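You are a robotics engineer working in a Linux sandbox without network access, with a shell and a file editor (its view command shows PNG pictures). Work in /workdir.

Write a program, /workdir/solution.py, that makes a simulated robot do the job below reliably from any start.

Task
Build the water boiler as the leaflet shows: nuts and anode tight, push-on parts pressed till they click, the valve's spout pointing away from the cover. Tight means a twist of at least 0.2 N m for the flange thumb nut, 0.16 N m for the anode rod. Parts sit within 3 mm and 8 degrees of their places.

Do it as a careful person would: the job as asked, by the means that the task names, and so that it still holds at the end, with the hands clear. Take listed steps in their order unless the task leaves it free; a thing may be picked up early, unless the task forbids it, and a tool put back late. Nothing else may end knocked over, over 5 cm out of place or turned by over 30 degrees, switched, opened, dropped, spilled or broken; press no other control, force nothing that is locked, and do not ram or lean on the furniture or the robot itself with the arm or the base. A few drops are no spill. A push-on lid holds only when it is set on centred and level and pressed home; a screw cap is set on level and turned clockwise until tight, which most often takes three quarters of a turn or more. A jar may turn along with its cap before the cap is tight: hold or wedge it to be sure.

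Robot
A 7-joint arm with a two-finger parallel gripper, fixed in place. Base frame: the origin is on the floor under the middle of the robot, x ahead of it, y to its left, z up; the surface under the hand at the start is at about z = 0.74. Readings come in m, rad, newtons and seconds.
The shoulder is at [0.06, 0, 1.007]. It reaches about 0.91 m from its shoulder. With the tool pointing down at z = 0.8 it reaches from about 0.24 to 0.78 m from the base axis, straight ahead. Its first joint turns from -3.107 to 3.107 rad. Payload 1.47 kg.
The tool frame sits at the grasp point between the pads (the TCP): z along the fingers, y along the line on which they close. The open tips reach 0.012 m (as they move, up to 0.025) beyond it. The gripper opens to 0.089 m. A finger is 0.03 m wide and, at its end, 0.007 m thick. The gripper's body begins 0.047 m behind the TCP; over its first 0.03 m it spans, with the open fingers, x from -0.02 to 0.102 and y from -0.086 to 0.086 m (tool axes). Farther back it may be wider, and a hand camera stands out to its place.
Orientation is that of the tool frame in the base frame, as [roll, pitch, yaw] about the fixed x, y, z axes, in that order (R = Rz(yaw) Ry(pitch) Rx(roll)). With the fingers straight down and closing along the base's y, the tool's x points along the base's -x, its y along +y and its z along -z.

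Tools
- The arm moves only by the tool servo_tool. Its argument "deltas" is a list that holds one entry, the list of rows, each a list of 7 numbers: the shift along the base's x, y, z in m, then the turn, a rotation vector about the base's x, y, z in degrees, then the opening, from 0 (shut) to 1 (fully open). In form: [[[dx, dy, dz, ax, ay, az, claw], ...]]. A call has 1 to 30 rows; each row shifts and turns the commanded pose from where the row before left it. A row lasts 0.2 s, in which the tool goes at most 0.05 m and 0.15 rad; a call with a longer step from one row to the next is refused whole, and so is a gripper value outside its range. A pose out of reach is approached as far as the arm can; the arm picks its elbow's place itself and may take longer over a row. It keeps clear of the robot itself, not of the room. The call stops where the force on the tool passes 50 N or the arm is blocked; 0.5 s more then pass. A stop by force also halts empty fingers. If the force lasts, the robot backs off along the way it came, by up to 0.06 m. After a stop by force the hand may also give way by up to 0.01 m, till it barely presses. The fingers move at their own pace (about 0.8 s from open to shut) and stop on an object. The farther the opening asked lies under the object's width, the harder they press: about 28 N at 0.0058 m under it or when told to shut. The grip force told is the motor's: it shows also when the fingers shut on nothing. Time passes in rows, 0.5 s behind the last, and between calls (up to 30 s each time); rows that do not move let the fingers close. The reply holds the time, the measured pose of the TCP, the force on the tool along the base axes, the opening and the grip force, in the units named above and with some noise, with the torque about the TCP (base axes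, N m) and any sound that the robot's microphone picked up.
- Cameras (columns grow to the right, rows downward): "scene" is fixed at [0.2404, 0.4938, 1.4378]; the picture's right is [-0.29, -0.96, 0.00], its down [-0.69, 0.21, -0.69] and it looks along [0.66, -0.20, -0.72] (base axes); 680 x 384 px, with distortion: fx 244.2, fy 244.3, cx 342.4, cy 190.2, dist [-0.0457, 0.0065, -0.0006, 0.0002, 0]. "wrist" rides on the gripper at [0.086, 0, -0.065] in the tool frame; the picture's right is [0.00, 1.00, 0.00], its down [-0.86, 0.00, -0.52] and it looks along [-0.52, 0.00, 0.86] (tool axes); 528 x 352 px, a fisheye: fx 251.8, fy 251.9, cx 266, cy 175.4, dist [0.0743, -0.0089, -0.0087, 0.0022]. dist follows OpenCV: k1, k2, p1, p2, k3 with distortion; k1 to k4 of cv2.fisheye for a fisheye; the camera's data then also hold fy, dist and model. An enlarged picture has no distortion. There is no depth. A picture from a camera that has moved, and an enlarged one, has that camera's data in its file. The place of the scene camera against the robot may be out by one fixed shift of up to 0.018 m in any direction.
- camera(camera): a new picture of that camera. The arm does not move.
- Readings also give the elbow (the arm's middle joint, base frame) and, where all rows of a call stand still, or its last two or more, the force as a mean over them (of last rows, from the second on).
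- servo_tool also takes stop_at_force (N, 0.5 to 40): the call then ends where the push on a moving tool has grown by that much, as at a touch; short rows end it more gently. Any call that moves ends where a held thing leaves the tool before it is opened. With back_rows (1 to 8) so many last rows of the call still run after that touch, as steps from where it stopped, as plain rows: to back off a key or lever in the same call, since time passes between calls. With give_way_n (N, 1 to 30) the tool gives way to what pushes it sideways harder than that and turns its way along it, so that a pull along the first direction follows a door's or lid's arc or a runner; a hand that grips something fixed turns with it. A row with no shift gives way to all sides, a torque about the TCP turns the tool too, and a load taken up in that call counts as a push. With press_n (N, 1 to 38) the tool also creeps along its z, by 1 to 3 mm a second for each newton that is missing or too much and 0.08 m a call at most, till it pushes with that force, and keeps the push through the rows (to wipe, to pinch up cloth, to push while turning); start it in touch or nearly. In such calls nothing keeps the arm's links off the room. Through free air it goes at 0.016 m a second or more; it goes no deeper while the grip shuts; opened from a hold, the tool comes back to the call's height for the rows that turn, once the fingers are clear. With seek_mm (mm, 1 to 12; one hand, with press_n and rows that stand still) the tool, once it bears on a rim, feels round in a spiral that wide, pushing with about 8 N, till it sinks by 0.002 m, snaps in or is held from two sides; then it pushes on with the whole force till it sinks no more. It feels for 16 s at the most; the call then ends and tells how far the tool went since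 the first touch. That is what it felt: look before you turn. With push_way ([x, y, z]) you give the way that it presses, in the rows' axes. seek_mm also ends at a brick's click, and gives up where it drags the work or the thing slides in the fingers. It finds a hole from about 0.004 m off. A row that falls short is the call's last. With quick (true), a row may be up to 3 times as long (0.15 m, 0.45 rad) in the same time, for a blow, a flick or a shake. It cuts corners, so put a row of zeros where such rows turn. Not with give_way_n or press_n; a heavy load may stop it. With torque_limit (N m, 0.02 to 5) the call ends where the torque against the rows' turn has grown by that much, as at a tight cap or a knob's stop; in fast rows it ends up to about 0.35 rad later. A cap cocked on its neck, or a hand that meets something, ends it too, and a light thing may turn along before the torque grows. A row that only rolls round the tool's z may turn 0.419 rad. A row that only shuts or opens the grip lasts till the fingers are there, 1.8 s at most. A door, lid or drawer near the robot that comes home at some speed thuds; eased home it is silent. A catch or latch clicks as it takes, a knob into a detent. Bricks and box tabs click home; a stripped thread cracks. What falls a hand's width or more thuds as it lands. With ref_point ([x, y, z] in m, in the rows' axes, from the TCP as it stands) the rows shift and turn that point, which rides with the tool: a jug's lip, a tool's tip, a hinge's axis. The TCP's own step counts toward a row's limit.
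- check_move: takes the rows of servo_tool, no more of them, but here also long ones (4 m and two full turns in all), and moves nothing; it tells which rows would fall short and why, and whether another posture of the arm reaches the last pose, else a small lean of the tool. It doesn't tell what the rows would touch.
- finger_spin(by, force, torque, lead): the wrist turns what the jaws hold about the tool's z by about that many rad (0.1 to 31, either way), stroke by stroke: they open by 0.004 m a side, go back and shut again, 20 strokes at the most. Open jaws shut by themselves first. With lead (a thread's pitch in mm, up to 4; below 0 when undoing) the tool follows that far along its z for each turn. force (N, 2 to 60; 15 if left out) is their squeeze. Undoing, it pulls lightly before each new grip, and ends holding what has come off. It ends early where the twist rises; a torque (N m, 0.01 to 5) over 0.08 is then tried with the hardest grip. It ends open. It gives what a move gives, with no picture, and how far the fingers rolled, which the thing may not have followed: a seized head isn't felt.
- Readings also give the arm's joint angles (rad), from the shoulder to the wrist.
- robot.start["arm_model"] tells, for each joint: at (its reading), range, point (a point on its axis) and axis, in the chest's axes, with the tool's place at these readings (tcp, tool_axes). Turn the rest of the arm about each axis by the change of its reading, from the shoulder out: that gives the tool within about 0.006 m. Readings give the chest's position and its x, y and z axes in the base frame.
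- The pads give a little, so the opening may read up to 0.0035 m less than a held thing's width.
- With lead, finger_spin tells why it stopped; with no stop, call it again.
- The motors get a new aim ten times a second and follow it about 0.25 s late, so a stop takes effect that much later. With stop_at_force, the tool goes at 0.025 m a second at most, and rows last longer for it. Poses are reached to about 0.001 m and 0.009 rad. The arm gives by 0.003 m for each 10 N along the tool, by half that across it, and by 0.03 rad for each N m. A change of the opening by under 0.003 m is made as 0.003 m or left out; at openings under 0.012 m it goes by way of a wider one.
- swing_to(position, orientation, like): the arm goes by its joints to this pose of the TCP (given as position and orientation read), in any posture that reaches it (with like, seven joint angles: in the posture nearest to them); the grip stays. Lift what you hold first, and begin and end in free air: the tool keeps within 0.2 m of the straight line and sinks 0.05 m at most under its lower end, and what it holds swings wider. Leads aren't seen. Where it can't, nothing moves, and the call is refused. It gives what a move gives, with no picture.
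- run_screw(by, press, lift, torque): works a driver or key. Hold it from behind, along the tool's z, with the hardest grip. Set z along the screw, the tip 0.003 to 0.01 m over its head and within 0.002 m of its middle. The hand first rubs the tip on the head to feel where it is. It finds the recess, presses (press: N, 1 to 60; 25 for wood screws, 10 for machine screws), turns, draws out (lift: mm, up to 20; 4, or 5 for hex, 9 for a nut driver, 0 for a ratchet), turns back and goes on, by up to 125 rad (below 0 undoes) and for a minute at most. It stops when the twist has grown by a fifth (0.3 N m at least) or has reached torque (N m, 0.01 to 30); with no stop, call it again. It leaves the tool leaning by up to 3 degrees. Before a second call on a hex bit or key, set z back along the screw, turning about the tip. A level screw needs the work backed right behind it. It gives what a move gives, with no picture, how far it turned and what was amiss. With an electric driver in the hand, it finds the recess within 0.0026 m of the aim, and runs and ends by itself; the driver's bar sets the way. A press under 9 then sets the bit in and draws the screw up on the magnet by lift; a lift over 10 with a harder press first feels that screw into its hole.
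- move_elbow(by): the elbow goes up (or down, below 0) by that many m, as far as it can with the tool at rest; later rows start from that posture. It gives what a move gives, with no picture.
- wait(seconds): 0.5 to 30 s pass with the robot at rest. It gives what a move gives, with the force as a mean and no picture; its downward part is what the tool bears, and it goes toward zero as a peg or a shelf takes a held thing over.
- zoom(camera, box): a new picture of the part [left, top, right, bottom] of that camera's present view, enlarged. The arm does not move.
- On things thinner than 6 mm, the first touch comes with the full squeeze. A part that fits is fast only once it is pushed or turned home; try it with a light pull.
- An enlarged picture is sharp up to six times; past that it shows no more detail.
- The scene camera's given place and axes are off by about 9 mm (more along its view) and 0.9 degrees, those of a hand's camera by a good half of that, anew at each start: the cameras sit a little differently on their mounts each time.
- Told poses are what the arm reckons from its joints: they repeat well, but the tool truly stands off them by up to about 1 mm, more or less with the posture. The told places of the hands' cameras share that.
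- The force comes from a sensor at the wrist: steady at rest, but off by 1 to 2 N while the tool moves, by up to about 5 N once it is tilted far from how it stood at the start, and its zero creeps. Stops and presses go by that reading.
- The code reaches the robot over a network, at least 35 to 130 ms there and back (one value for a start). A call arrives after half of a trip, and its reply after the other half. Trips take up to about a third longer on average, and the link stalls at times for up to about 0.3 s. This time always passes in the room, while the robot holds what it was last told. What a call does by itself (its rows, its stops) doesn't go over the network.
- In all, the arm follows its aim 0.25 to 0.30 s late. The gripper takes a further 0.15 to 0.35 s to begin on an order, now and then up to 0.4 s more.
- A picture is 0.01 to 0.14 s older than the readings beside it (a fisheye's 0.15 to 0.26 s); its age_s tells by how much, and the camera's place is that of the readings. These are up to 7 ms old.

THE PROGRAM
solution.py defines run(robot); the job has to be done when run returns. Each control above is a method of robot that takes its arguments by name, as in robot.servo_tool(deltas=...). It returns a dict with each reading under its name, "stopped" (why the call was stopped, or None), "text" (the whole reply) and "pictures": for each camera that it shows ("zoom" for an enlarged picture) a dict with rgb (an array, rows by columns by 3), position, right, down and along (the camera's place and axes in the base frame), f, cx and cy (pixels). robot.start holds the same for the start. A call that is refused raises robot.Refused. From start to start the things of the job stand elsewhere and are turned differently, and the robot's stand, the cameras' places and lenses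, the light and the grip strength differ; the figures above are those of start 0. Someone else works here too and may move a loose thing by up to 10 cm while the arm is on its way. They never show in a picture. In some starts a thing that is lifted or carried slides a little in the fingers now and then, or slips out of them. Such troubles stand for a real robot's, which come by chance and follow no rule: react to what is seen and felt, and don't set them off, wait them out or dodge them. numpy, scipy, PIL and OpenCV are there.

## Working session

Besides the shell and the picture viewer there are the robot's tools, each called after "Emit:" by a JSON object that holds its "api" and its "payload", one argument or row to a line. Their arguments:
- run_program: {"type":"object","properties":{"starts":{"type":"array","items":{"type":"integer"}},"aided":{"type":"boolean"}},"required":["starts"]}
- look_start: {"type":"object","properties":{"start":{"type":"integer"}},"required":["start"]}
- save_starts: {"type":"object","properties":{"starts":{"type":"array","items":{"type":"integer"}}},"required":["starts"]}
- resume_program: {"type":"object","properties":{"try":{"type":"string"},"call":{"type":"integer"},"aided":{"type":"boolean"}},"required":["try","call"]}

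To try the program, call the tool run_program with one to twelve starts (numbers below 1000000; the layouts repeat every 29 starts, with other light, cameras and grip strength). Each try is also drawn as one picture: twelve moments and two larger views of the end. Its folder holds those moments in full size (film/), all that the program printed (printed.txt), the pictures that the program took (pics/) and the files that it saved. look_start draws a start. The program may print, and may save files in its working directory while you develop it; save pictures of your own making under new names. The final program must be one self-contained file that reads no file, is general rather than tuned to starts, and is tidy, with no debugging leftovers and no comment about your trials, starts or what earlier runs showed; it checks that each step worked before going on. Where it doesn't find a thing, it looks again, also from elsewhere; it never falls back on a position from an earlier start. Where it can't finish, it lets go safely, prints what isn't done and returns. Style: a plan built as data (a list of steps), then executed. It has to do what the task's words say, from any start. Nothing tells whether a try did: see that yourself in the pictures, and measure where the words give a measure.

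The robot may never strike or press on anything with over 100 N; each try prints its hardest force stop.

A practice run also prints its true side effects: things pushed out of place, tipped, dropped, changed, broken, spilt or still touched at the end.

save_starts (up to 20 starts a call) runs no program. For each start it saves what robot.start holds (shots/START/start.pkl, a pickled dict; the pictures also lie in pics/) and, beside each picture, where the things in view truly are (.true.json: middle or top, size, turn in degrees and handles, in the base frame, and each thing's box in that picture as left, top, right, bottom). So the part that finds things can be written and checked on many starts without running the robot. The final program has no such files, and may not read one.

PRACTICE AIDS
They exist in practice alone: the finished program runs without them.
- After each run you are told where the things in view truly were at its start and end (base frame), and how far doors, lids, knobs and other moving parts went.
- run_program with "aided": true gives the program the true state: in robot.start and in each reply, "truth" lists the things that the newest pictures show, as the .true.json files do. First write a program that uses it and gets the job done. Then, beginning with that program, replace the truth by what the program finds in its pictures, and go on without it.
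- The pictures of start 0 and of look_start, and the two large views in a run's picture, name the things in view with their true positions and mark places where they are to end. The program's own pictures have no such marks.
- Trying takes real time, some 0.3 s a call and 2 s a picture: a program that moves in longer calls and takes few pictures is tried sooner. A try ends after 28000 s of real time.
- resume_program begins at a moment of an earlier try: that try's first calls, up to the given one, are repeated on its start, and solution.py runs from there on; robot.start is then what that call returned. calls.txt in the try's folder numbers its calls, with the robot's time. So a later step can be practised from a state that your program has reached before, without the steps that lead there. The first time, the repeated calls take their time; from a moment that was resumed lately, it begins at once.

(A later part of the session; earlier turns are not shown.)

```bash
cd /workdir; sed -e "s/ t [0-9.]* p \[[^]]*\]//" -e "s/ tq \[[^]]*\]//" runs/016_start8/log.txt | cut -c1-260
```

```text
survey [('tank', np.float64(0.83)), ('leaflet', np.float64(0.86)), ('cover', np.float64(0.83)), ('element', np.float64(0.91)), ('rack', np.float64(0.74)), ('stand', 0.0), ('thermostat', np.float64(0.84)), ('blue collar', np.float64(0.89)), ('red collar', np.fl
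=== gasket [101] t 125.3 cpu 18
 take[106] gasket at [ 0.534 -0.445  0.745] tilt 0 lean 0 0 roll 0.0 cost 3.2 w 57.8 73.8 grip [ 0.   0.  28.9] truth d[-0. -0.  1.] tilt 0 yaw 47.0 z [0, 12]
   fit[110] take gasket d [-0.3  0.6 -0.3] [0. 0. 0.] 0.73
   held w 0.0475 1.0 f [-0.1 -0.1  0.1] q [-0.67  0.84 -0.11  1.37  0.1   0.94  0.76]
   fit[120] measure_grip gasket d [2.9 0.2 1.7] [0.  0.6 0.6] 0.54
   fit[120] measure_grip gasket d [1.9 0.2 2.3] [-0.  -2.8  0.5] 0.58
   fit[120] sight tank d [-0.5 -0.4 -0.4] [0.  0.1 0. ] 0.7
  [122] servo_tool {'stop_at_force': 5} f [0.7, 0.0, -0.2] w 0.0475 1.7 | stopped in row 3: the force on the tool changed by as much as was asked; the commanded pose now lies on the row's line, as far along as the tool got 
      foot [-69.9   1.  101.7]
   release[122] foot [-69.9   1.  101.7] tilt 0.3 f [ 0.7  0.  -0.2] truth d[-1.  0. -2.] tilt 0 yaw 141.0 z [100, 113]
   fit[125] inspect tank d [-0.8 -0.3 -0.3] [0.  0.1 0. ] 0.75
   fit[125] inspect gasket d [-0.4 -0.1 -0.7] [ 0.   1.1 -0. ] 0.91
=== element [125] t 183.1 cpu 21
 take[130] element at [ 0.359 -0.443  0.793] tilt 0 lean 0 0 roll 0.0 cost 0.6 w 33.8 49.8 grip [  0.   -0.  102.5] truth d[ 0. -1.  1.] tilt 0 yaw -98.0 z [6, 101]
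   fit[134] take element d [-0.4 -0.2 -0.3] [ 0.  0. -0.] 0.9
   held w 0.034 22.5 f [ 0.2  0.4 -5.6] q [-0.85  0.34 -0.13  1.94  0.05  0.87 -0.35]
   fit[143] measure_grip element d [ 0.3 -0.2  0.1] [ 0.3  0.3 -0. ] 0.81
   fit[143] sight tank d [-0.1 -0.1  0.1] [ 0. -0.  0.] 0.88
  [145] servo_tool {'stop_at_force': 5} f [0.0, 0.0, -4.8] w 0.034 23.6 | stopped in row 16: the force on the tool changed by as much as was asked; the commanded pose now lies on the row's line, as far along as the tool got 
      foot [-70.2   0.4  42.8]
   release[145] foot [-70.2   0.4  42.8] tilt 0.4 f [ 0.   0.  -4.8] truth d[ 0. -0.  1.] tilt 0 yaw -84.0 z [43, 138]
   fit[148] inspect tank d [-0.2 -0.  -0.3] [0.1 0.  0. ] 0.86
   fit[148] inspect element d [ 0.8 -0.5 -0.3] [0.1 0.2 0. ] 0.8
=== bush [148] t 222.4 cpu 23
 take[154] bush at [0.319 0.426 0.746] tilt 0 lean 0 0 roll 0.0 cost 1.1 w 17.9 33.9 grip [ 0.   0.  27.6] truth d[-0.  0. -0.] tilt 0 yaw 27.0 z [0, 12]
   fit[158] take bush d [-0.1 -0.2 -0.4] [0. 0. 0.] 0.79
   held w 0.018 23.8 f [0.1 0.  0. ] q [ 0.96  0.39  0.07  2.13 -0.04  0.62  0.01]
   fit[168] measure_grip bush d [-2.7 -0.2 -3.2] [-0.2 -1.1 -0. ] 0.97
   fit[168] sight tank d [ 0.2 -0.8 -0.5] [0.  0.  0.1] 0.64
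  [170] servo_tool {'stop_at_force': 5} f [0.0, 0.1, 0.7] w 0.018 23.9 | stopped in row 4: the force on the tool changed by as much as was asked; the commanded pose now lies on the row's line, as far along as the tool got 
      foot [-112.7  -42.7  140.9]
  [171] servo_tool {'press_n': 8, 'seek_mm': 3, 'push_way': [0, 0, -1]} f [0.0, -0.2, 0.9] w 0.018 23.8 | the tool went since the first touch: [-0.0043, 0.0011, -0.0279] / stopped in row 10: it sank and bears again, or is held from two sides; the commanded pos
      foot [-111.4  -39.2  112.9]
   release[171] foot [-111.4  -39.2  112.9] tilt 0.5 f [ 0.  -0.2  0.9] truth d[ 3. -0.  3.] tilt 0 yaw -42.0 z [116, 128]
   fit[174] inspect tank d [ 0.7 -0.9  0.2] [-0.   0.   0.1] 0.82
   fit[174] inspect bush d [-1.1  1.1 -1.5] [0.1 0.4 0. ] 0.96
=== nut [174] t 272.1 cpu 26
 take[180] nut at [ 0.342 -0.105  0.747] tilt 0 lean 0 0 roll 0.0 cost 1.2 w 26.6 42.6 grip [-0.   0.  27.4] truth d[-1. -0.  0.] tilt 0 yaw 176.0 z [0, 14]
   fit[184] take nut d [-0.5 -0.2  0.4] [ 0.  0. -0.] 0.65
   held w 0.0268 21.9 f [ 0.5  0.3 -0.4] q [-0.94 -0.16  0.64  2.85  0.24  0.43  0.52]
   fit[193] measure_grip nut d [-0.5 -0.9 -0.5] [-0.1 -0.   0. ] 0.5
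   fit[193] measure_grip nut d [-6.2 -5.2 -5.3] [ 2.3 -3.9 -2.9] 0.61
   fit[193] sight tank d [-0.8 -0.9 -1.2] [-0.  -0.   0.2] 0.59
  [195] servo_tool {'stop_at_force': 5} f [0.2, 0.1, -0.4] w 0.0268 21.8 | stopped in row 4: the force on the tool changed by as much as was asked; the commanded pose now lies on the row's line, as far along as the tool got 
      foot [-113.   -41.2  137.9]
  [196] servo_tool {'press_n': 8, 'seek_mm': 3, 'push_way': [0, 0, -1]} f [1.4, 0.3, 0.8] w 0.0259 20.3 | the tool went since the first touch: [0.0045, 0.0068, -0.0131] / stopped in row 10: it sank and bears again, or is held from two sides; the commanded pose
      foot [-106.6  -47.1  124.3]
   release[196] foot [-106.6  -47.1  124.3] tilt 0.5 f [1.4 0.3 0.8] truth d[5. 5. 7.] tilt 36 yaw -88.0 z [122, 155]
  [197] servo_tool {} f [0.1, 0.0, 0.0] w 0.0356 0.1 | heard: thud 
  [203] finger_spin {'by': 31, 'lead': 1.25, 'torque': 0.3} f [0.2, 0.1, 0.2] w 0.0144 0.1 | fingers rolled: 10.751 / strokes: 6 / stopped: it turns too hard, or the strokes slip, at about 0.15 N m 
  [204] finger_spin {'by': 31, 'lead': 1.25, 'torque': 0.3} f [0.3, 0.3, 0.2] w 0.0144 0.0 | fingers rolled: 17.802 / strokes: 7 
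  [205] finger_spin {'by': 31, 'lead': 1.25, 'torque': 0.3} f [0.1, 0.2, 0.0] w 0.0144 0.1 | fingers rolled: 9.599 / strokes: 6 / stopped: it turns too hard, or the strokes slip, at about 0.15 N m 
  [206] finger_spin {'by': 31, 'lead': 1.25, 'torque': 0.3} f [0.1, 0.3, -0.3] w 0.0144 0.0 | fingers rolled: 18.326 / strokes: 7 
  [207] finger_spin {'by': 31, 'lead': 1.25, 'torque': 0.3} f [0.2, 0.5, -0.3] w 0.0144 0.0 | fingers rolled: 6.632 / strokes: 7 / stopped: it turns too hard, or the strokes slip, at about 0.18 N m 
  [208] finger_spin {'by': 31, 'lead': 1.25, 'torque': 0.3} f [0.0, 0.2, 0.0] w 0.0144 0.1 | fingers rolled: 2.269 / strokes: 4 / stopped: it turns too hard, or the strokes slip, at about 0.17 N m 
TROUBLE the nut did not get tight
=== anode [209] t 646.2 cpu 31
 take[215] anode at [ 0.469 -0.213  0.75 ] tilt 85 lean 50 -35 roll -0.0 cost 4.0 w 29.2 45.2 grip [39.4 -0.  85. ] 
   fit[219] take anode d [-0.  -1.5  0.1] [-1.2  1.2 -0.3] 0.68
   held w 0.0284 22.3 f [ 1.9  1.  -1.3] q [-0.51  0.46 -0.44  2.22  1.25  1.16 -2.62]
   fit[229] measure_grip anode d [ 1.4 -0.7 -3.7] [ 1.   1.5 -0.3] 0.84
   fit[229] sight tank d [ 1.8 -1.1  1. ] [ 0.1 -0.  -0.1] 0.8
  [231] servo_tool {'stop_at_force': 5} f [0.2, -0.1, -1.3] w 0.0284 21.8 | stopped in row 4: the force on the tool changed by as much as was asked; the commanded pose now lies on the row's line, as far along as the tool got 
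      foot [ 51.2  19.  104.5]
  [232] servo_tool {'press_n': 8, 'seek_mm': 3, 'push_way': [0, 0, -1]} f [-5.6, -6.2, 6.6] w 0.0284 21.7 | the tool went since the first touch: [-0.0007, -0.0005, -0.0012] 
   release[233] foot [51.4 20.6 42.2] tilt 0.8 f [-4.8 -6.2  3. ] 
  [241] finger_spin {'by': 31, 'lead': 1.25, 'torque': 0.25} f [0.1, 0.3, -0.4] w 0.0439 0.1 | fingers rolled: 18.5 / strokes: 7 
  [242] finger_spin {'by': 31, 'lead': 1.25, 'torque': 0.25} f [0.0, 0.2, -0.4] w 0.0436 0.1 | fingers rolled: 15.359 / strokes: 6 
  [243] finger_spin {'by': 31, 'lead': 1.25, 'torque': 0.25} f [0.1, 0.4, -0.2] w 0.0428 0.0 | fingers rolled: 3.578 / strokes: 4 / stopped: the twist at the wrist rose to the torque asked for 
   fit[245] inspect tank d [-0.5 -0.6  0. ] [ 0.1 -0.1 -0.4] 0.85
   fit[245] inspect anode d [0.4 0.1 0.8] [-0.6 -1.7 -0. ] 0.74
=== thermostat [245] t 878.9 cpu 33
 take[250] thermostat at [ 0.831 -0.388  0.757] tilt 90 lean 40 -50 roll -0.0 cost 3.5 w 37.0 53.0 grip [73.1 -0.  80.6] truth d[-0.  0.  2.] tilt 90 yaw 43.0 z [-7, 46]
   fit[254] take thermostat d [-1.2  0.2  0.8] [-0.3 -0.3 -0.3] 0.83
   held w 0.0373 22.3 f [ 0.2  0.2 -1.1] q [-0.2   1.25 -0.42  0.96  0.08  0.35  0.54]
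   fit[263] measure_grip thermostat d [-0.4 -0.4 -0.1] [0.9 0.5 0. ] 0.9
   fit[263] sight tank d [-0.2 -1.   0. ] [ 0.1  0.  -0.3] 0.83
  [265] servo_tool {'stop_at_force': 5} f [-0.3, 1.6, 0.2] w 0.0373 21.9 | stopped in row 19: the force on the tool changed by as much as was asked; the commanded pose now lies on the row's line, as far along as the tool got 
      foot [-70.5   0.1  54.2]
   release[265] foot [-70.5   0.1  54.2] tilt 0.3 f [-0.3  1.6  0.2] truth d[ 1. -0.  0.] tilt 1 yaw -35.0 z [54, 192]
  [272] servo_tool {'stop_at_force': 5} f [-0.1, 0.6, 0.5] w 0.0157 0.0 | stopped in row 10: the force on the tool changed by as much as was asked; the commanded pose now lies on the row's line, as far along as the tool got 
  [273] servo_tool {'press_n': 38, 'push_way': [0, 0, -1]} f [-15.1, -0.2, 37.8] w 0.0144 10.4 | heard: snap 
TROUBLE the arm did not get where it was going (None)
=== anode cap [276] t 936.0 cpu 34
 take[282] anode cap at [0.344 0.14  0.753] tilt 0 lean 0 0 roll 0.0 cost 0.8 w 38.0 54.0 grip [-0.  -0.  33.7] 
   fit[286] take anode cap d [-0.  -0.3 -0.3] [0. 0. 0.] 0.72
   held w 0.0376 21.7 f [ 0.   0.1 -0.7] q [-0.06 -0.13  0.55  2.79  0.16  0.46 -0.36]
   fit[295] measure_grip anode cap d [ 0.1 -0.4 -0.6] [ 0.1  1.8 -0.1] 0.91
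   fit[295] sight tank d [-0.3 -0.6  0.1] [-0.  -0.  -0.3] 0.65
  [297] servo_tool {'stop_at_force': 5} f [0.3, 0.3, 0.6] w 0.0376 21.9 | stopped in row 6: the force on the tool changed by as much as was asked; the commanded pose now lies on the row's line, as far along as the tool got 
      foot [ 51.7  20.7 101.3]
  [298] servo_tool {'press_n': 38, 'push_way': [0, 0, -1]} f [-11.1, -2.2, 37.0] w 0.0373 22.6 | heard: snap 
      foot [51.2 16.5 90.6]
   release[299] foot [51.3 16.6 90.6] tilt 0.5 f [-0.8 -0.3 17.4] 
TROUBLE the arm did not get where it was going (None)
=== cover [303] t 983.2 cpu 37
 take[308] cover at [0.562 0.298 0.779] tilt 0 lean 0 0 roll 0.0 cost 0.9 w 48.0 64.0 grip [ 0.   0.  88.7] truth d[-0. -1. -0.] tilt 0 yaw -97.0 z [0, 78]
   fit[312] take cover d [ 0.3 -0.1 -0.5] [ 0.  0. -0.] 0.87
   held w 0.0481 22.2 f [ 0.7  0.4 -1.5] q [ 0.48  0.52  0.06  1.73 -0.04  0.9  -0.38]
   fit[321] measure_grip cover d [-0.  -0.1 -1.3] [ 0.   0.2 -0. ] 0.84
   fit[321] sight tank d [-0.3  0.  -0.6] [ 0.   0.  -0.1] 0.93
  [323] servo_tool {'stop_at_force': 5} f [-0.3, 0.2, 0.2] w 0.0481 21.8 | stopped in row 20: the force on the tool changed by as much as was asked; the commanded pose now lies on the row's line, as far along as the tool got 
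      foot [-70.8   1.  100.7]
  [324] servo_tool {'press_n': 38, 'push_way': [0, 0, -1]} f [-20.1, 1.4, 36.3] w 0.0481 22.0 | heard: snap 
      foot [-71.    0.4  97.2]
   release[325] foot [-70.8   0.7  97.3] tilt 0.1 f [-10.9   0.6  18.9] truth d[-1. -0.  3.] tilt 0 yaw -174.0 z [100, 178]
TROUBLE the arm did not get where it was going (None)
=== lamp [329] t 1030.1 cpu 41
 take[335] lamp at [ 0.416 -0.011  0.748] tilt 86 lean 0 0 roll -0.0 cost 0.9 w 17.6 33.6 grip [17.6 -0.  21.9] 
   fit[340] take lamp d [-0.6  0.5  1.9] [-2.8  2.8  0.5] 0.88
   held w 0.018 19.8 f [ 0.4  0.3 -0.3] q [-1.02  0.06  0.98  2.65 -0.1   0.46  2.4 ]
   fit[350] measure_grip lamp d [-0.4 -0.9  1. ] [-5.8  0.1  1. ] 0.71
   fit[350] measure_grip lamp d [-0.4 -0.3  0.6] [-4.1 -0.   0.8] 0.77
  [352] servo_tool {'stop_at_force': 4} f [0.7, 0.5, -0.1] w 0.018 19.6 | stopped in row 5: the force on the tool changed by as much as was asked; the commanded pose now lies on the row's line, as far along as the tool got 
      foot [-272.6  236.5    8.3]
   release[352] foot [-272.6  236.5    8.3] tilt 85.7 f [ 0.7  0.5 -0.1] 
 take[359] lamp at [ 0.408 -0.259  0.749] tilt 87 lean 50 -37 roll 0.0 cost 5.1 w 17.6 33.6 grip [ 2.5 -0.  37.8] 
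   fit[363] take lamp d [-0.6  0.5  0.1] [-2.7  0.1  0.5] 0.86
   held w 0.018 20.1 f [ 0.6  0.  -0.3] q [-0.85  0.31  0.58  2.5  -1.57  0.99  2.64]
   fit[374] measure_grip lamp d [-0.1 -2.  -1.3] [4.  0.3 1.9] 0.78
   fit[374] sight tank d [ 0.1 -1.3 -0.5] [ 0.1  0.  -0.6] 0.44
  [376] servo_tool {'stop_at_force': 5} f [0.0, -0.8, 1.2] w 0.018 19.6 | stopped in row 4: the force on the tool changed by as much as was asked; the commanded pose now lies on the row's line, as far along as the tool got 
      foot [ 49.4 -59.7 100.6]
   release[376] foot [ 49.4 -59.7 100.6] tilt 0.5 f [ 0.  -0.8  1.2] 
  [383] servo_tool {'stop_at_force': 5} f [0.4, 0.6, 0.8] w 0.0 21.9 | stopped in row 10: the force on the tool changed by as much as was asked; the commanded pose now lies on the row's line, as far along as the tool got 
  [384] servo_tool {'press_n': 38, 'push_way': [0, 0, -1]} f [-15.0, -7.1, 37.8] w 0.0 22.1 | heard: snap 
TROUBLE the arm did not get where it was going (None)
=== knob [387] t 1128.0 cpu 43
 take[392] knob at [0.506 0.502 0.748] tilt 0 lean 0 0 roll 0.0 cost 0.7 w 34.0 50.0 grip [ 0.  0. 28.] truth d[-0. -0.  1.] tilt 0 yaw -87.0 z [0, 18]
   fit[396] take knob d [-0.1 -0.6  0.3] [0. 0. 0.] 0.88
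   held w 0.0337 21.8 f [ 0.7  0.3 -0.2] q [ 0.81  0.92  0.04  1.22 -0.04  1.   -0.01]
   fit[406] measure_grip knob d [-0.7 -0.4 -0.2] [0.1 0.2 0. ] 0.91
   fit[406] sight tank d [-1.5 -0.8  0.2] [-0.   0.  -0.1] 0.11
TROUBLE the tank is no longer where it was
```

```bash
cd /workdir && cat > lg.sh <<'E'
#!/bin/bash
# lg.sh RUN START [from-regex] [to-regex]
sed -e "s/ t [0-9.]* p \[[^]]*\]//" -e "s/ tq \[[^]]*\]//" -e "s/: the force on the tool changed by as much.*/ touch/" -e "s/; the commanded pos.*//" -e "s/np.float64//g" -e "s/, 'push_way': \[0, 0, -1\]//" -e "s/servo_tool/sv/" -e "s/  */ /g" -e "s/the tool went since the first touch/went/" runs/$1_start$2/log.txt | sed -n "/${3:-.}/,/${4:-XXXX}/p" | cut -c1-230
E
chmod +x lg.sh; ./lg.sh 016 0 "=== nut"; ./lg.sh 016 13 "=== anode"; grep -A3 "\[29[789]\]" runs/016_start8/log.txt | cut -c1-200 | head; sed -n 296,303p runs/016_start8/calls.txt | cut -c1-300
```

```text
=== nut [177] t 262.9 cpu 26
 take[183] nut at [ 0.599 -0.201 0.748] tilt 0 lean -5 -5 roll 0.0 cost 1.1 w 26.6 42.6 grip [ 0.6 0. 27.4] truth d[ 1. 0. -1.] tilt 0 yaw 171.0 z [0, 14]
 fit[187] take nut d [ 1.5 -0.1 0.7] [0. 0. 0.] 0.66
 held w 0.0268 27.5 f [-0.4 0.4 -0.6] q [-0.36 0.65 0.01 1.67 -0.05 0.9 -0.32]
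 fit[196] measure_grip nut d [-1.8 -0.8 -1.9] [-0.3 1. 0. ] 0.56
 fit[196] measure_grip nut d [-8. -2. -5.5] [ 1.1 -4.6 -1. ] 0.69
 fit[196] sight tank d [-0.4 -0.8 0. ] [ 0.1 -0.1 -0.1] 0.7
 [198] sv {'stop_at_force': 5} f [-0.2, 0.2, -0.8] w 0.0264 26.5 | stopped in row 4 touch
 foot [-110.7 -41.8 139. ]
 [199] sv {'press_n': 8, 'seek_mm': 3} f [-0.3, 0.6, 0.8] w 0.026 26.5 | went: [-0.0065, -0.0015, -0.0051] / stopped in row 10: it sank and bears again, or is held from two sides
 foot [-109.5 -47.9 132.6]
 release[199] foot [-109.5 -47.9 132.6] tilt 1.4 f [-0.3 0.6 0.8] truth d[7. 2. 6.] tilt 12 yaw -178.0 z [134, 155]
 [206] finger_spin {'by': 31, 'lead': 1.25, 'torque': 0.3} f [-0.4, 0.2, 0.0] w 0.0409 0.1 | fingers rolled: 18.326 / strokes: 7 
 [207] finger_spin {'by': 31, 'lead': 1.25, 'torque': 0.3} f [-0.1, 0.0, -0.4] w 0.0405 0.1 | fingers rolled: 15.708 / strokes: 6 
 [208] finger_spin {'by': 31, 'lead': 1.25, 'torque': 0.3} f [-0.2, 0.0, -0.2] w 0.0401 0.1 | fingers rolled: 4.014 / strokes: 4 / stopped: the twist at the wrist rose to the torque asked for 
 fit[210] inspect tank d [-0.8 -2.1 -1.4] [ 0. -0.1 0. ] 0.77
 fit[210] inspect nut d [-0.1 0.3 -1.1] [-1.5 1.3 0. ] 0.75
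=== anode [210] t 485.1 cpu 30
 [214] swing_to REFUSED it found no way there; nothing moved
 take[216] anode at [ 0.268 -0.249 0.747] tilt 80 lean 50 -30 roll -0.0 cost 4.1 w 29.2 45.2 grip [33.9 -0. 88.5] truth d[1. 0. 2.] tilt 80 yaw -129.0 z [-16, 33]
 fit[221] take anode d [ 0.6 -0.1 0.9] [ 0.1 -1.6 0.1] 0.8
 held w 0.0283 27.5 f [-0.2 0.1 -1.1] q [-0.51 0.53 0. 2. -0.41 1.41 2.84]
 fit[230] measure_grip anode d [2.4 0.3 0.9] [-0.2 1.4 -0.2] 0.93
 fit[230] sight tank d [ 0.6 -0.1 0.4] [0.1 0.1 0.1] 0.86
 [232] sv {'stop_at_force': 5} f [0.0, 0.1, 0.5] w 0.0283 27.4 | stopped in row 16 touch
 foot [52.1 21. 43.7]
 [233] sv {'press_n': 8, 'seek_mm': 3} f [-3.4, -1.3, 7.8] w 0.0283 27.2 | went: [0.0001, -0.0001, -0.0005] 
 fit[237] measure_grip anode d [-0.4 -0.1 -0.4] [-1.8 4.2 1.8] 0.95
 fit[237] sight tank d [-3.2 -1.1 0.6] [ 0.1 0.1 -1. ] 0.84
 [239] sv {'stop_at_force': 5} f [-0.2, -0.7, 0.1] w 0.0283 27.8 | stopped in row 16 touch
 foot [53.2 17.2 43.9]
 [240] sv {'press_n': 8, 'seek_mm': 3} f [-3.0, -0.1, 6.7] w 0.0283 27.4 | went: [-0.0002, 0.0008, -0.0004] 
 fit[244] measure_grip anode d [-0.1 0. -0.1] [-0.8 4.5 -0.6] 0.96
 fit[244] sight tank d [-5.3 -1.2 1.6] [ 0.1 0.2 -0.6] 0.35
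 [246] sv {'stop_at_force': 5} f [-0.3, -0.1, -0.9] w 0.0283 27.7 | stopped in row 3 touch
 foot [ 53.8 14.9 106. ]
 [247] sv {'press_n': 8, 'seek_mm': 3} f [-0.3, -0.2, 0.8] w 0.0283 27.3 | went: [-0.002, -0.0008, -0.017] / stopped in row 10: it sank and bears again, or is held from two sides
 foot [55.1 13. 43.9]
 release[247] foot [55.1 13. 43.9] tilt 0.2 f [-0.3 -0.2 0.8] truth d[-1. -0. 1.] tilt 0 yaw 23.0 z [44, 133]
 [255] finger_spin {'by': 31, 'lead': 1.25, 'torque': 0.25} f [-0.2, 0.4, -0.2] w 0.0435 0.0 | fingers rolled: 18.5 / strokes: 7 
 [256] finger_spin {'by': 31, 'lead': 1.25, 'torque': 0.25} f [0.0, -0.3, 0.4] w 0.0435 0.1 | fingers rolled: 15.882 / strokes: 6 
 [257] finger_spin {'by': 31, 'lead': 1.25, 'torque': 0.25} f [0.2, -0.1, -0.3] w 0.0435 0.0 | fingers rolled: 3.159 / strokes: 4 / stopped: the twist at the wrist rose to the torque asked for 
 fit[259] inspect tank d [-3.6 -1.3 -0.5] [ 0. 0. -0.5] 0.3
 fit[259] inspect anode d [-1. -0.4 2.9] [ 1.6 -5.1 0. ] 0.82
=== thermostat [259] t 754.8 cpu 32
 take[263] thermostat at [ 0.651 -0.004 0.759] tilt 92 lean 0 0 roll -0.03 cost 2.6 w 19.8 35.8 grip [ 0. -95.1 31.6] truth d[ 0. -0. 0.] tilt 90 yaw 74.0 z [0, 38]
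 fit[267] take thermostat d [0. 0. 0.3] [-1.4 0.4 -0.6] 0.82
 held w 0.0199 21.4 f [ 0. 0. -0.2] q [-0.06 0.57 -0. 1.75 0.04 0.81 0.2 ]
 fit[277] measure_grip thermostat d [-0.9 -0.5 0.4] [ 0.6 0.8 -0.2] 0.9
 [279] sv {'stop_at_force': 4} f [0.0, -0.1, 0.4] w 0.0199 21.2 | stopped in row 6 touch
 foot [-257.1 89.5 21.2]
 release[279] foot [-257.1 89.5 21.2] tilt 91.6 f [ 0. -0.1 0.4] truth d[-0. -0. 1.] tilt 91 yaw 146.0 z [-1, 40]
 take[286] thermostat at [0.543 0.343 0.758] tilt 90 lean 40 -50 roll 0.0 cost 3.8 w 37.0 53.0 grip [72.8 0. 81.1] truth d[ 0. -0. 1.] tilt 90 yaw 60.0 z [-4, 41]
 fit[290] take thermostat d [ 0.1 -0.6 0.5] [-0. 0. 0.3] 0.83
 held w 0.0372 27.3 f [ 0.7 -0.3 -0.8] q [ 0.93 0.6 -0.06 1.88 -1. 0.81 2.16]
TROUBLE a pose is out of reach
=== anode [214] t 497.5 cpu 31
 take[219] anode at [0.431 0.104 0.748] tilt 81 lean 50 -31 roll 0.0 cost 4.3 w 29.2 45.2 grip [38.8 0. 91. ] 
 fit[223] take anode d [-0.1 0.7 2.2] [ 1.4 -0.5 -0.3] 0.8
 held w 0.0284 18.3 f [ 0.1 -0.1 -0.7] q [ 1.51 -0.63 -1.8 2.73 0.84 0.35 -2.37]
TROUBLE a pose is out of reach
  [297] servo_tool {'stop_at_force': 5} t 972.8 p [0.5756, 0.0757, 0.8755] f [0.3, 0.3, 0.6] tq [-0.05, 0.09, -0.01] w 0.0376 21.9 | stopped in row 6: the force on the tool changed by as much as was a
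      foot [ 51.7  20.7 101.3]
  [298] servo_tool {'press_n': 38, 'push_way': [0, 0, -1]} t 976.2 p [0.5793, 0.0758, 0.8648] f [-11.1, -2.2, 37.0] tq [-0.12, 0.63, 0.05] w 0.0373 22.6 | heard: snap 
      foot [51.2 16.5 90.6]
   release[299] foot [51.3 16.6 90.6] tilt 0.5 f [-0.8 -0.3 17.4] 
TROUBLE the arm did not get where it was going (None)
=== cover [303] t 983.2 cpu 37
 take[308] cover at [0.562 0.298 0.779] tilt 0 lean 0 0 roll 0.0 cost 0.9 w 48.0 64.0 grip [ 0.   0.  88.7] truth d[-0. -1. -0.] tilt 0 yaw -97.0 z [0, 78]
296 970.7 s servo_tool
297 972.8 s servo_tool
298 976.2 s servo_tool
299 977.3 s servo_tool
300 978.4 s servo_tool
301 980.1 s servo_tool
302 981.5 s servo_tool
303 983.2 s servo_tool
```

View /workdir/runs/016_start8/film.png

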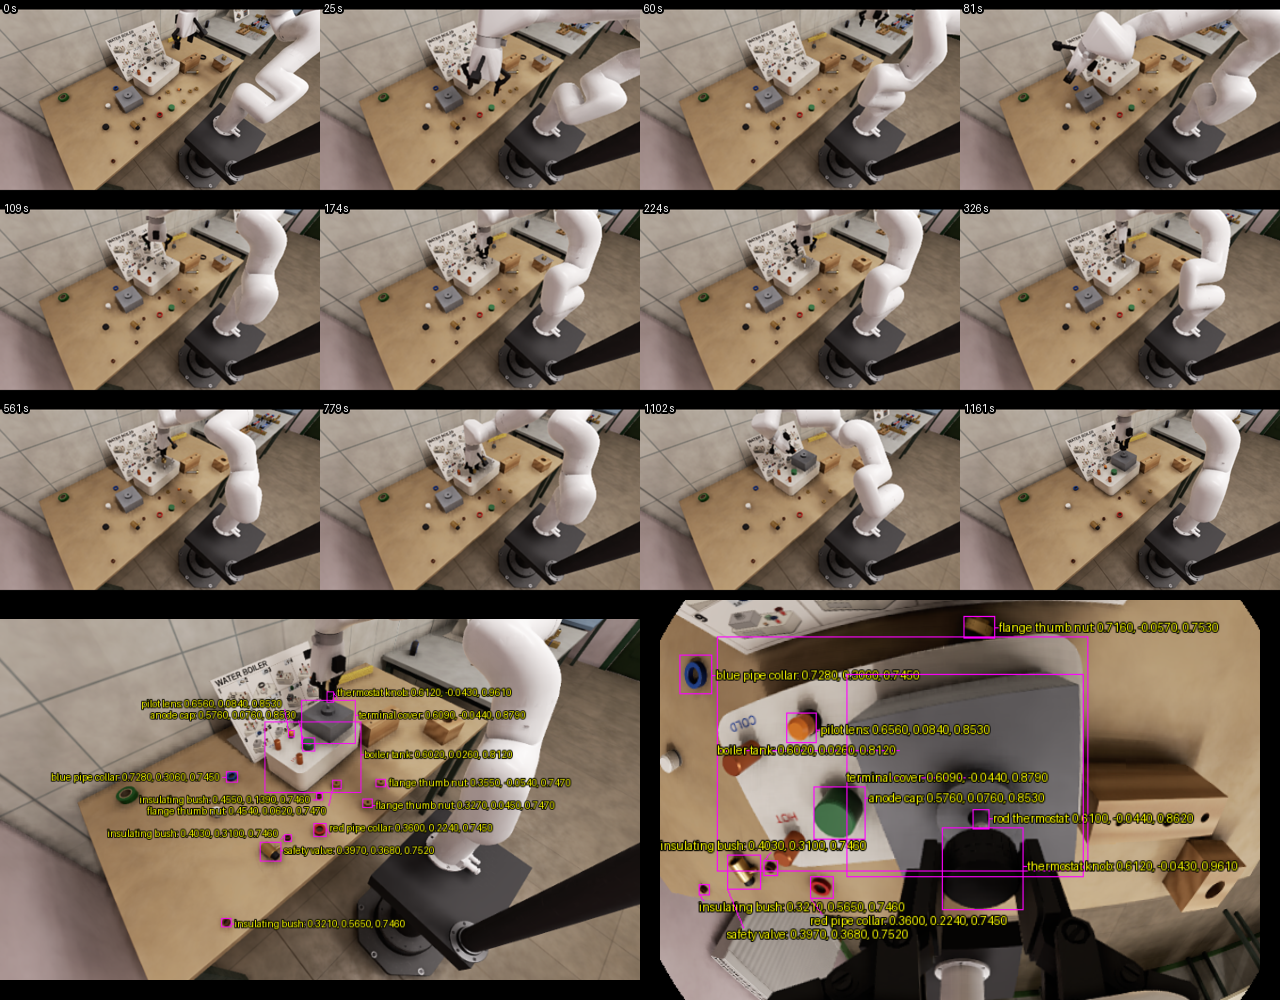

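```bash
cd /workdir && cat > ov.py <<'E'
# ov.py cols scale RUN:START:n[,n..] ...  (n suffixed r = raw, f = first fit only)
import sys,pickle,glob,cv2,numpy as np,os
from mont import mont
if os.path.exists('v/a.png'): os.remove('v/a.png')
ims=[]; sc=float(sys.argv[2])
for a in sys.argv[3:]:
    run,s,ns=a.split(':'); d=f'runs/{run}_start{s}'; R=pickle.load(open(d+'/rec.pkl','rb'))['rec']
    for n in ns.split(','):
        k=int(n.rstrip('rf')); im=cv2.imread(glob.glob(f'{d}/pics/{k:03d}_*.png')[0]); im=cv2.resize(im,None,fx=sc,fy=sc,interpolation=cv2.INTER_AREA if sc<1 else cv2.INTER_CUBIC)
        rs=[r for r in R if r['n']==k]; best={}
        for r in rs:
            if r['kind'] not in best or (r['share']>best[r['kind']]['share']+.05 and 'f' not in n): best[r['kind']]=r
        if 'r' not in n:
            for r in best.values():
                for u,b in zip(r['px'][::2],r['border'][::2]): cv2.circle(im,tuple(int(v) for v in ((u+.5)*sc-.5)*16),8,(0,255,0) if b else (255,0,255),-1,cv2.LINE_AA,4)
        cv2.putText(im,f'{s}:{n}',(3,14),0,.5,(0,0,255),1); ims.append(im)
mont(ims,'v/a.png',int(sys.argv[1]))
E
python3 ov.py 3 .9 016:8:193f,193r,168 016:0:196f,196r,187
```

```text
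Traceback (most recent call last):
  File "/workdir/ov.py", line 9, in <module>
    k=int(n.rstrip('rf')); im=cv2.imread(glob.glob(f'{d}/pics/{k:03d}_*.png')[0]); im=cv2.resize(im,None,fx=sc,fy=sc,interpolation=cv2.INTER_AREA if sc<1 else cv2.INTER_CUBIC)
                                         ~~~~~~~~~~~~~~~~~~~~~~~~~~~~~~~~~~~~^^^
IndexError: list index out of range
```

View /workdir/v/a.png

```text
The path /workdir/v/a.png does not exist. Please provide a valid path.
```

```bash
cd /workdir && ls runs/016_start8 runs/016_start8/pics | tr '\n' ' ' | cut -c1-2500; du -sh runs/016_start8; df -h . | tail -1
```

```text
runs/016_start8: calls.txt film film.png log.txt pics printed.txt rec.pkl solution.py  runs/016_start8/pics: 000_scene.json 000_scene.png 000_wrist.json 000_wrist.png 008_zoom.json 008_zoom.png 013_zoom.json 013_zoom.png 018_zoom.json 018_zoom.png 023_zoom.json 023_zoom.png 028_zoom.json 028_zoom.png 033_zoom.json 033_zoom.png 036_zoom.json 036_zoom.png 040_zoom.json 040_zoom.png 045_zoom.json 045_zoom.png 049_zoom.json 049_zoom.png 054_zoom.json 054_zoom.png 059_zoom.json 059_zoom.png 063_zoom.json 063_zoom.png 069_zoom.json 069_zoom.png 077_zoom.json 077_zoom.png 084_zoom.json 084_zoom.png 091_zoom.json 091_zoom.png 098_zoom.json 098_zoom.png 103_zoom.json 103_zoom.png 107_zoom.json 107_zoom.png 111_zoom.json 111_zoom.png 118_zoom.json 118_zoom.png 121_zoom.json 121_zoom.png 127_zoom.json 127_zoom.png 132_zoom.json 132_zoom.png 144_zoom.json 144_zoom.png 149_zoom.json 149_zoom.png 155_zoom.json 155_zoom.png 160_zoom.json 160_zoom.png 170_zoom.json 170_zoom.png 175_zoom.json 175_zoom.png 182_zoom.json 182_zoom.png 187_zoom.json 187_zoom.png 198_zoom.json 198_zoom.png 205_zoom.json 205_zoom.png 211_zoom.json 211_zoom.png 216_zoom.json 216_zoom.png 226_zoom.json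 226_zoom.png 255_zoom.json 255_zoom.png 259_zoom.json 259_zoom.png 269_zoom.json 269_zoom.png 288_zoom.json 288_zoom.png 293_zoom.json 293_zoom.png 298_zoom.json 298_zoom.png 307_zoom.json 307_zoom.png 327_zoom.json 327_zoom.png 331_zoom.json 331_zoom.png 340_zoom.json 340_zoom.png 354_zoom.json 354_zoom.png 358_zoom.json 358_zoom.png 367_zoom.json 367_zoom.png 381_zoom.json 381_zoom.png 387_zoom.json 387_zoom.png 397_zoom.json 397_zoom.png 406_zoom.json 406_zoom.png 410_zoom.json 410_zoom.png 422_zoom.json 422_zoom.png 440_zoom.json 440_zoom.png 444_zoom.json 444_zoom.png 455_zoom.json 455_zoom.png 
30M	runs/016_start8
/dev/vda        252G  1.9G   80G   3% /
```

```bash
cd /workdir && cat >> mont.py <<'E'
def pic(d,n):
    import glob,os
    z=[int(l.split()[0]) for l in open(d+'/calls.txt') if l.split()[-1]=='zoom']
    return sorted(glob.glob(d+'/pics/*_zoom.png'),key=lambda f:int(os.path.basename(f).split('_')[0]))[z.index(n)]
E
sed -i "s/from mont import mont/from mont import mont,pic/; s/glob.glob(f'{d}\/pics\/{k:03d}_\*.png')\[0\]/pic(d,k)/" ov.py dev.py; python3 ov.py 3 .9 016:8:193f,193r,168 016:0:196f,196r,187 && ls v
```

```text
a.png
```

View /workdir/v/a.png

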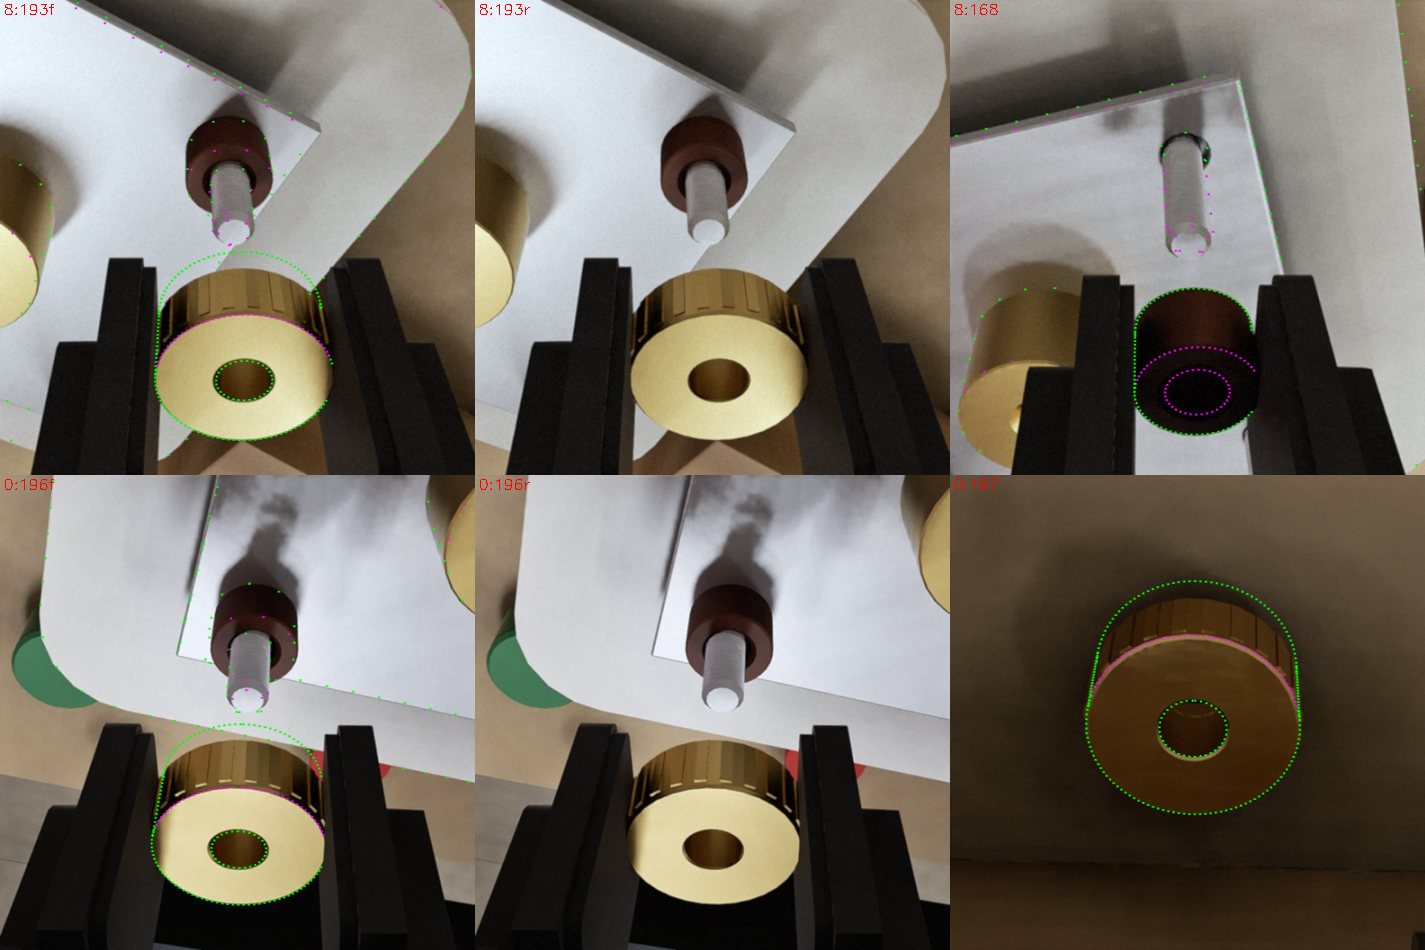

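```bash
cd /workdir && python3 ov.py 3 .85 016:8:120,229,263,295,374,406 && ls v
```

```text
a.png
```

View /workdir/v/a.png

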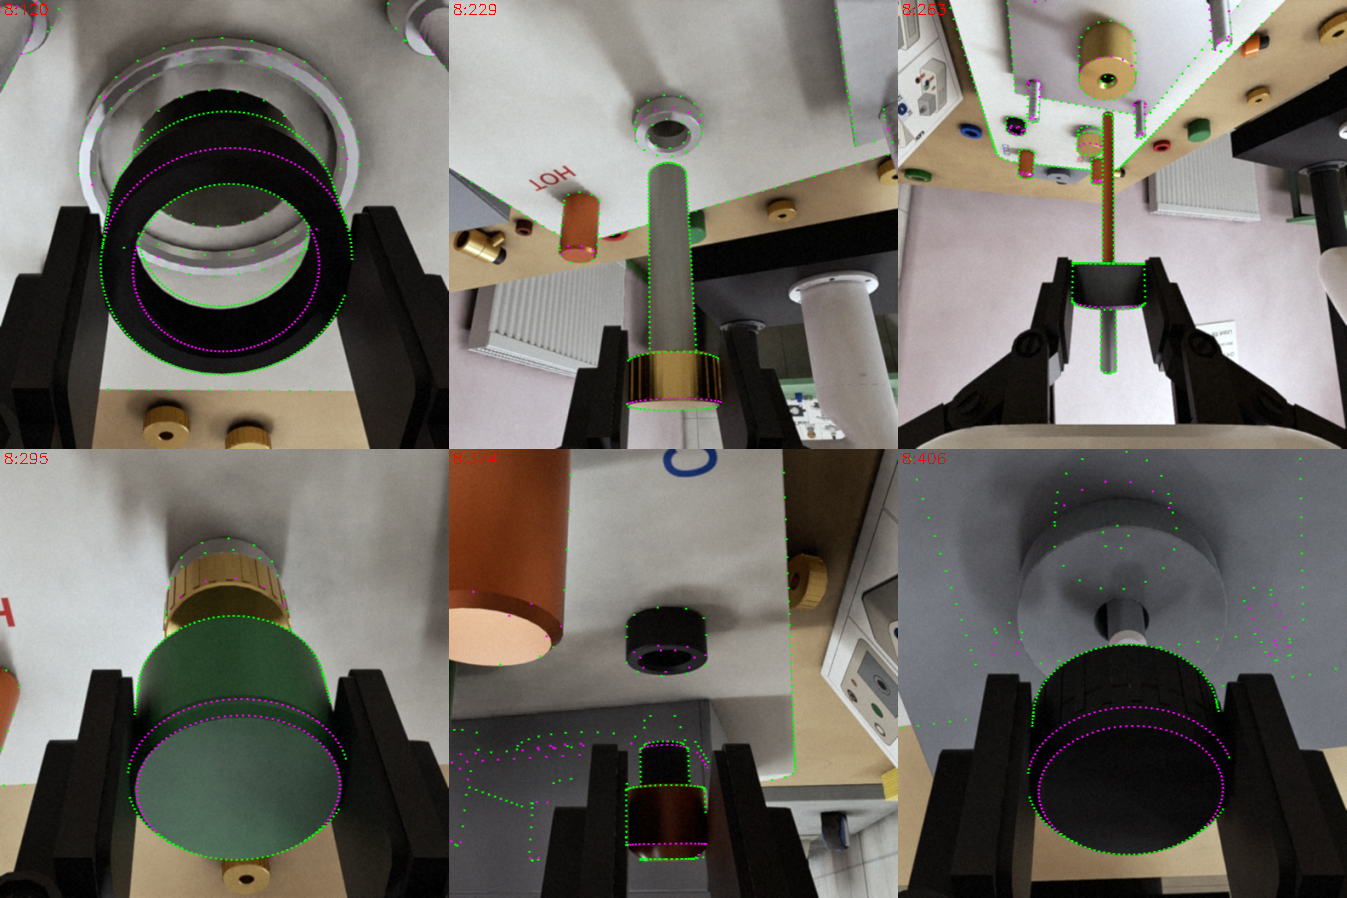

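```bash
cd /workdir && cat >> dev.py <<'E'

def recs(run,s):
    d=f'/workdir/runs/{run}_start{s}'; D=pickle.load(open(d+'/rec.pkl','rb'))
    def picture(r): return Picture(raw(pic(d,r['n'])),D['told'],D['mount'],r['width'],D['tint'])
    return D,picture
E
sed -i "s/'pilot lamp':'lamp','indicator lamp':'lamp'/'pilot lens':'lamp'/" ex/hook.py
cat > ex/dims4.py <<'E'
exec(open('/workdir/dev.py').read())
M={'nut':(lambda r,b,lo,hi:Shape(tube('brass',b,r,lo,hi),hole(b-.1,hi-.2)),dict(r=13.3,b=4.2,lo=4,hi=14),['hi']),
'bush':(lambda r,b,lo,hi:Shape(tube('brown',b,r,lo,hi)),dict(r=8.8,b=4.6,lo=0,hi=12),['hi']),
'anode':(lambda r,R,a,b:Shape(rod("zinc", r, 0, a, None, (1.5, 0)), rod("brass", R, a+.15, b)),dict(r=7.5,R=14.5,a=76,b=89),['b']),
'lamp':(lambda r,R,a,b,c:Shape(rod("black", r, 0, a, None, (1, 0)), rod("orange", R, a+.15, b, None, (0, c))),dict(r=5.5,R=8.8,a=10,b=25,c=3),[])}
for kind,(mk,d,fx) in M.items():
  for s in (0,8,13):
    D,picture=recs('016',s); seen=set()
    for r in D['rec']:
        if r['kind']==kind and r['who'] in('measure_grip','take') and r['who'] not in seen:
            seen.add(r['who']); p=picture(r); print(kind,s,r['who'],end=' ')
            dims,poses,_=fit_dims(mk,d,fx,[(p,0)],[r['pose'] if r['who']!='take' else r['out']],(.5,.5,.001,*[0.001 if kind in('nut','bush') else .5]*3),D['mount'],0)
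E
python3 ex/dims4.py
```

```text
nut 0 take {'r': 13.35, 'b': 4.28, 'lo': 4.85, 'hi': 14.0} rms [0.4]
nut 0 measure_grip {'r': 13.19, 'b': 4.5, 'lo': 4.26, 'hi': 14.0} rms [0.32]
nut 8 take {'r': 13.37, 'b': 4.33, 'lo': 4.74, 'hi': 14.0} rms [0.46]
nut 8 measure_grip {'r': 13.2, 'b': 4.52, 'lo': 4.04, 'hi': 14.0} rms [0.33]
nut 13 take {'r': 13.31, 'b': 4.33, 'lo': 4.54, 'hi': 14.0} rms [0.46]
nut 13 measure_grip {'r': 13.66, 'b': 4.34, 'lo': 4.8, 'hi': 14.0} rms [0.34]
bush 0 take {'r': 8.97, 'b': 4.76, 'lo': 0.64, 'hi': 12.0} rms [0.26]
bush 0 measure_grip {'r': 8.85, 'b': 5.17, 'lo': 0.75, 'hi': 12.0} rms [0.27]
bush 8 take {'r': 8.97, 'b': 4.75, 'lo': 0.67, 'hi': 12.0} rms [0.29]
bush 8 measure_grip {'r': 8.58, 'b': 5.15, 'lo': 0.39, 'hi': 12.0} rms [0.4]
bush 13 take {'r': 9.02, 'b': 4.71, 'lo': 0.7, 'hi': 12.0} rms [0.45]
bush 13 measure_grip {'r': 8.6, 'b': 5.51, 'lo': 0.11, 'hi': 12.0} rms [0.33]Traceback (most recent call last):
  File "/workdir/ex/dims4.py", line 11, in <module>
    seen.add(r['who']); p=picture(r); print(kind,s,r['who'],end=' ')
                          ~~~~~~~^^^
  File "<string>", line 88, in picture
  File "/workdir/mont.py", line 17, in pic
    return sorted(glob.glob(d+'/pics/*_zoom.png'),key=lambda f:int(os.path.basename(f).split('_')[0]))[z.index(n)]
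                                                                                                       ~~~~~~~^^^
ValueError: 221 is not in list
```

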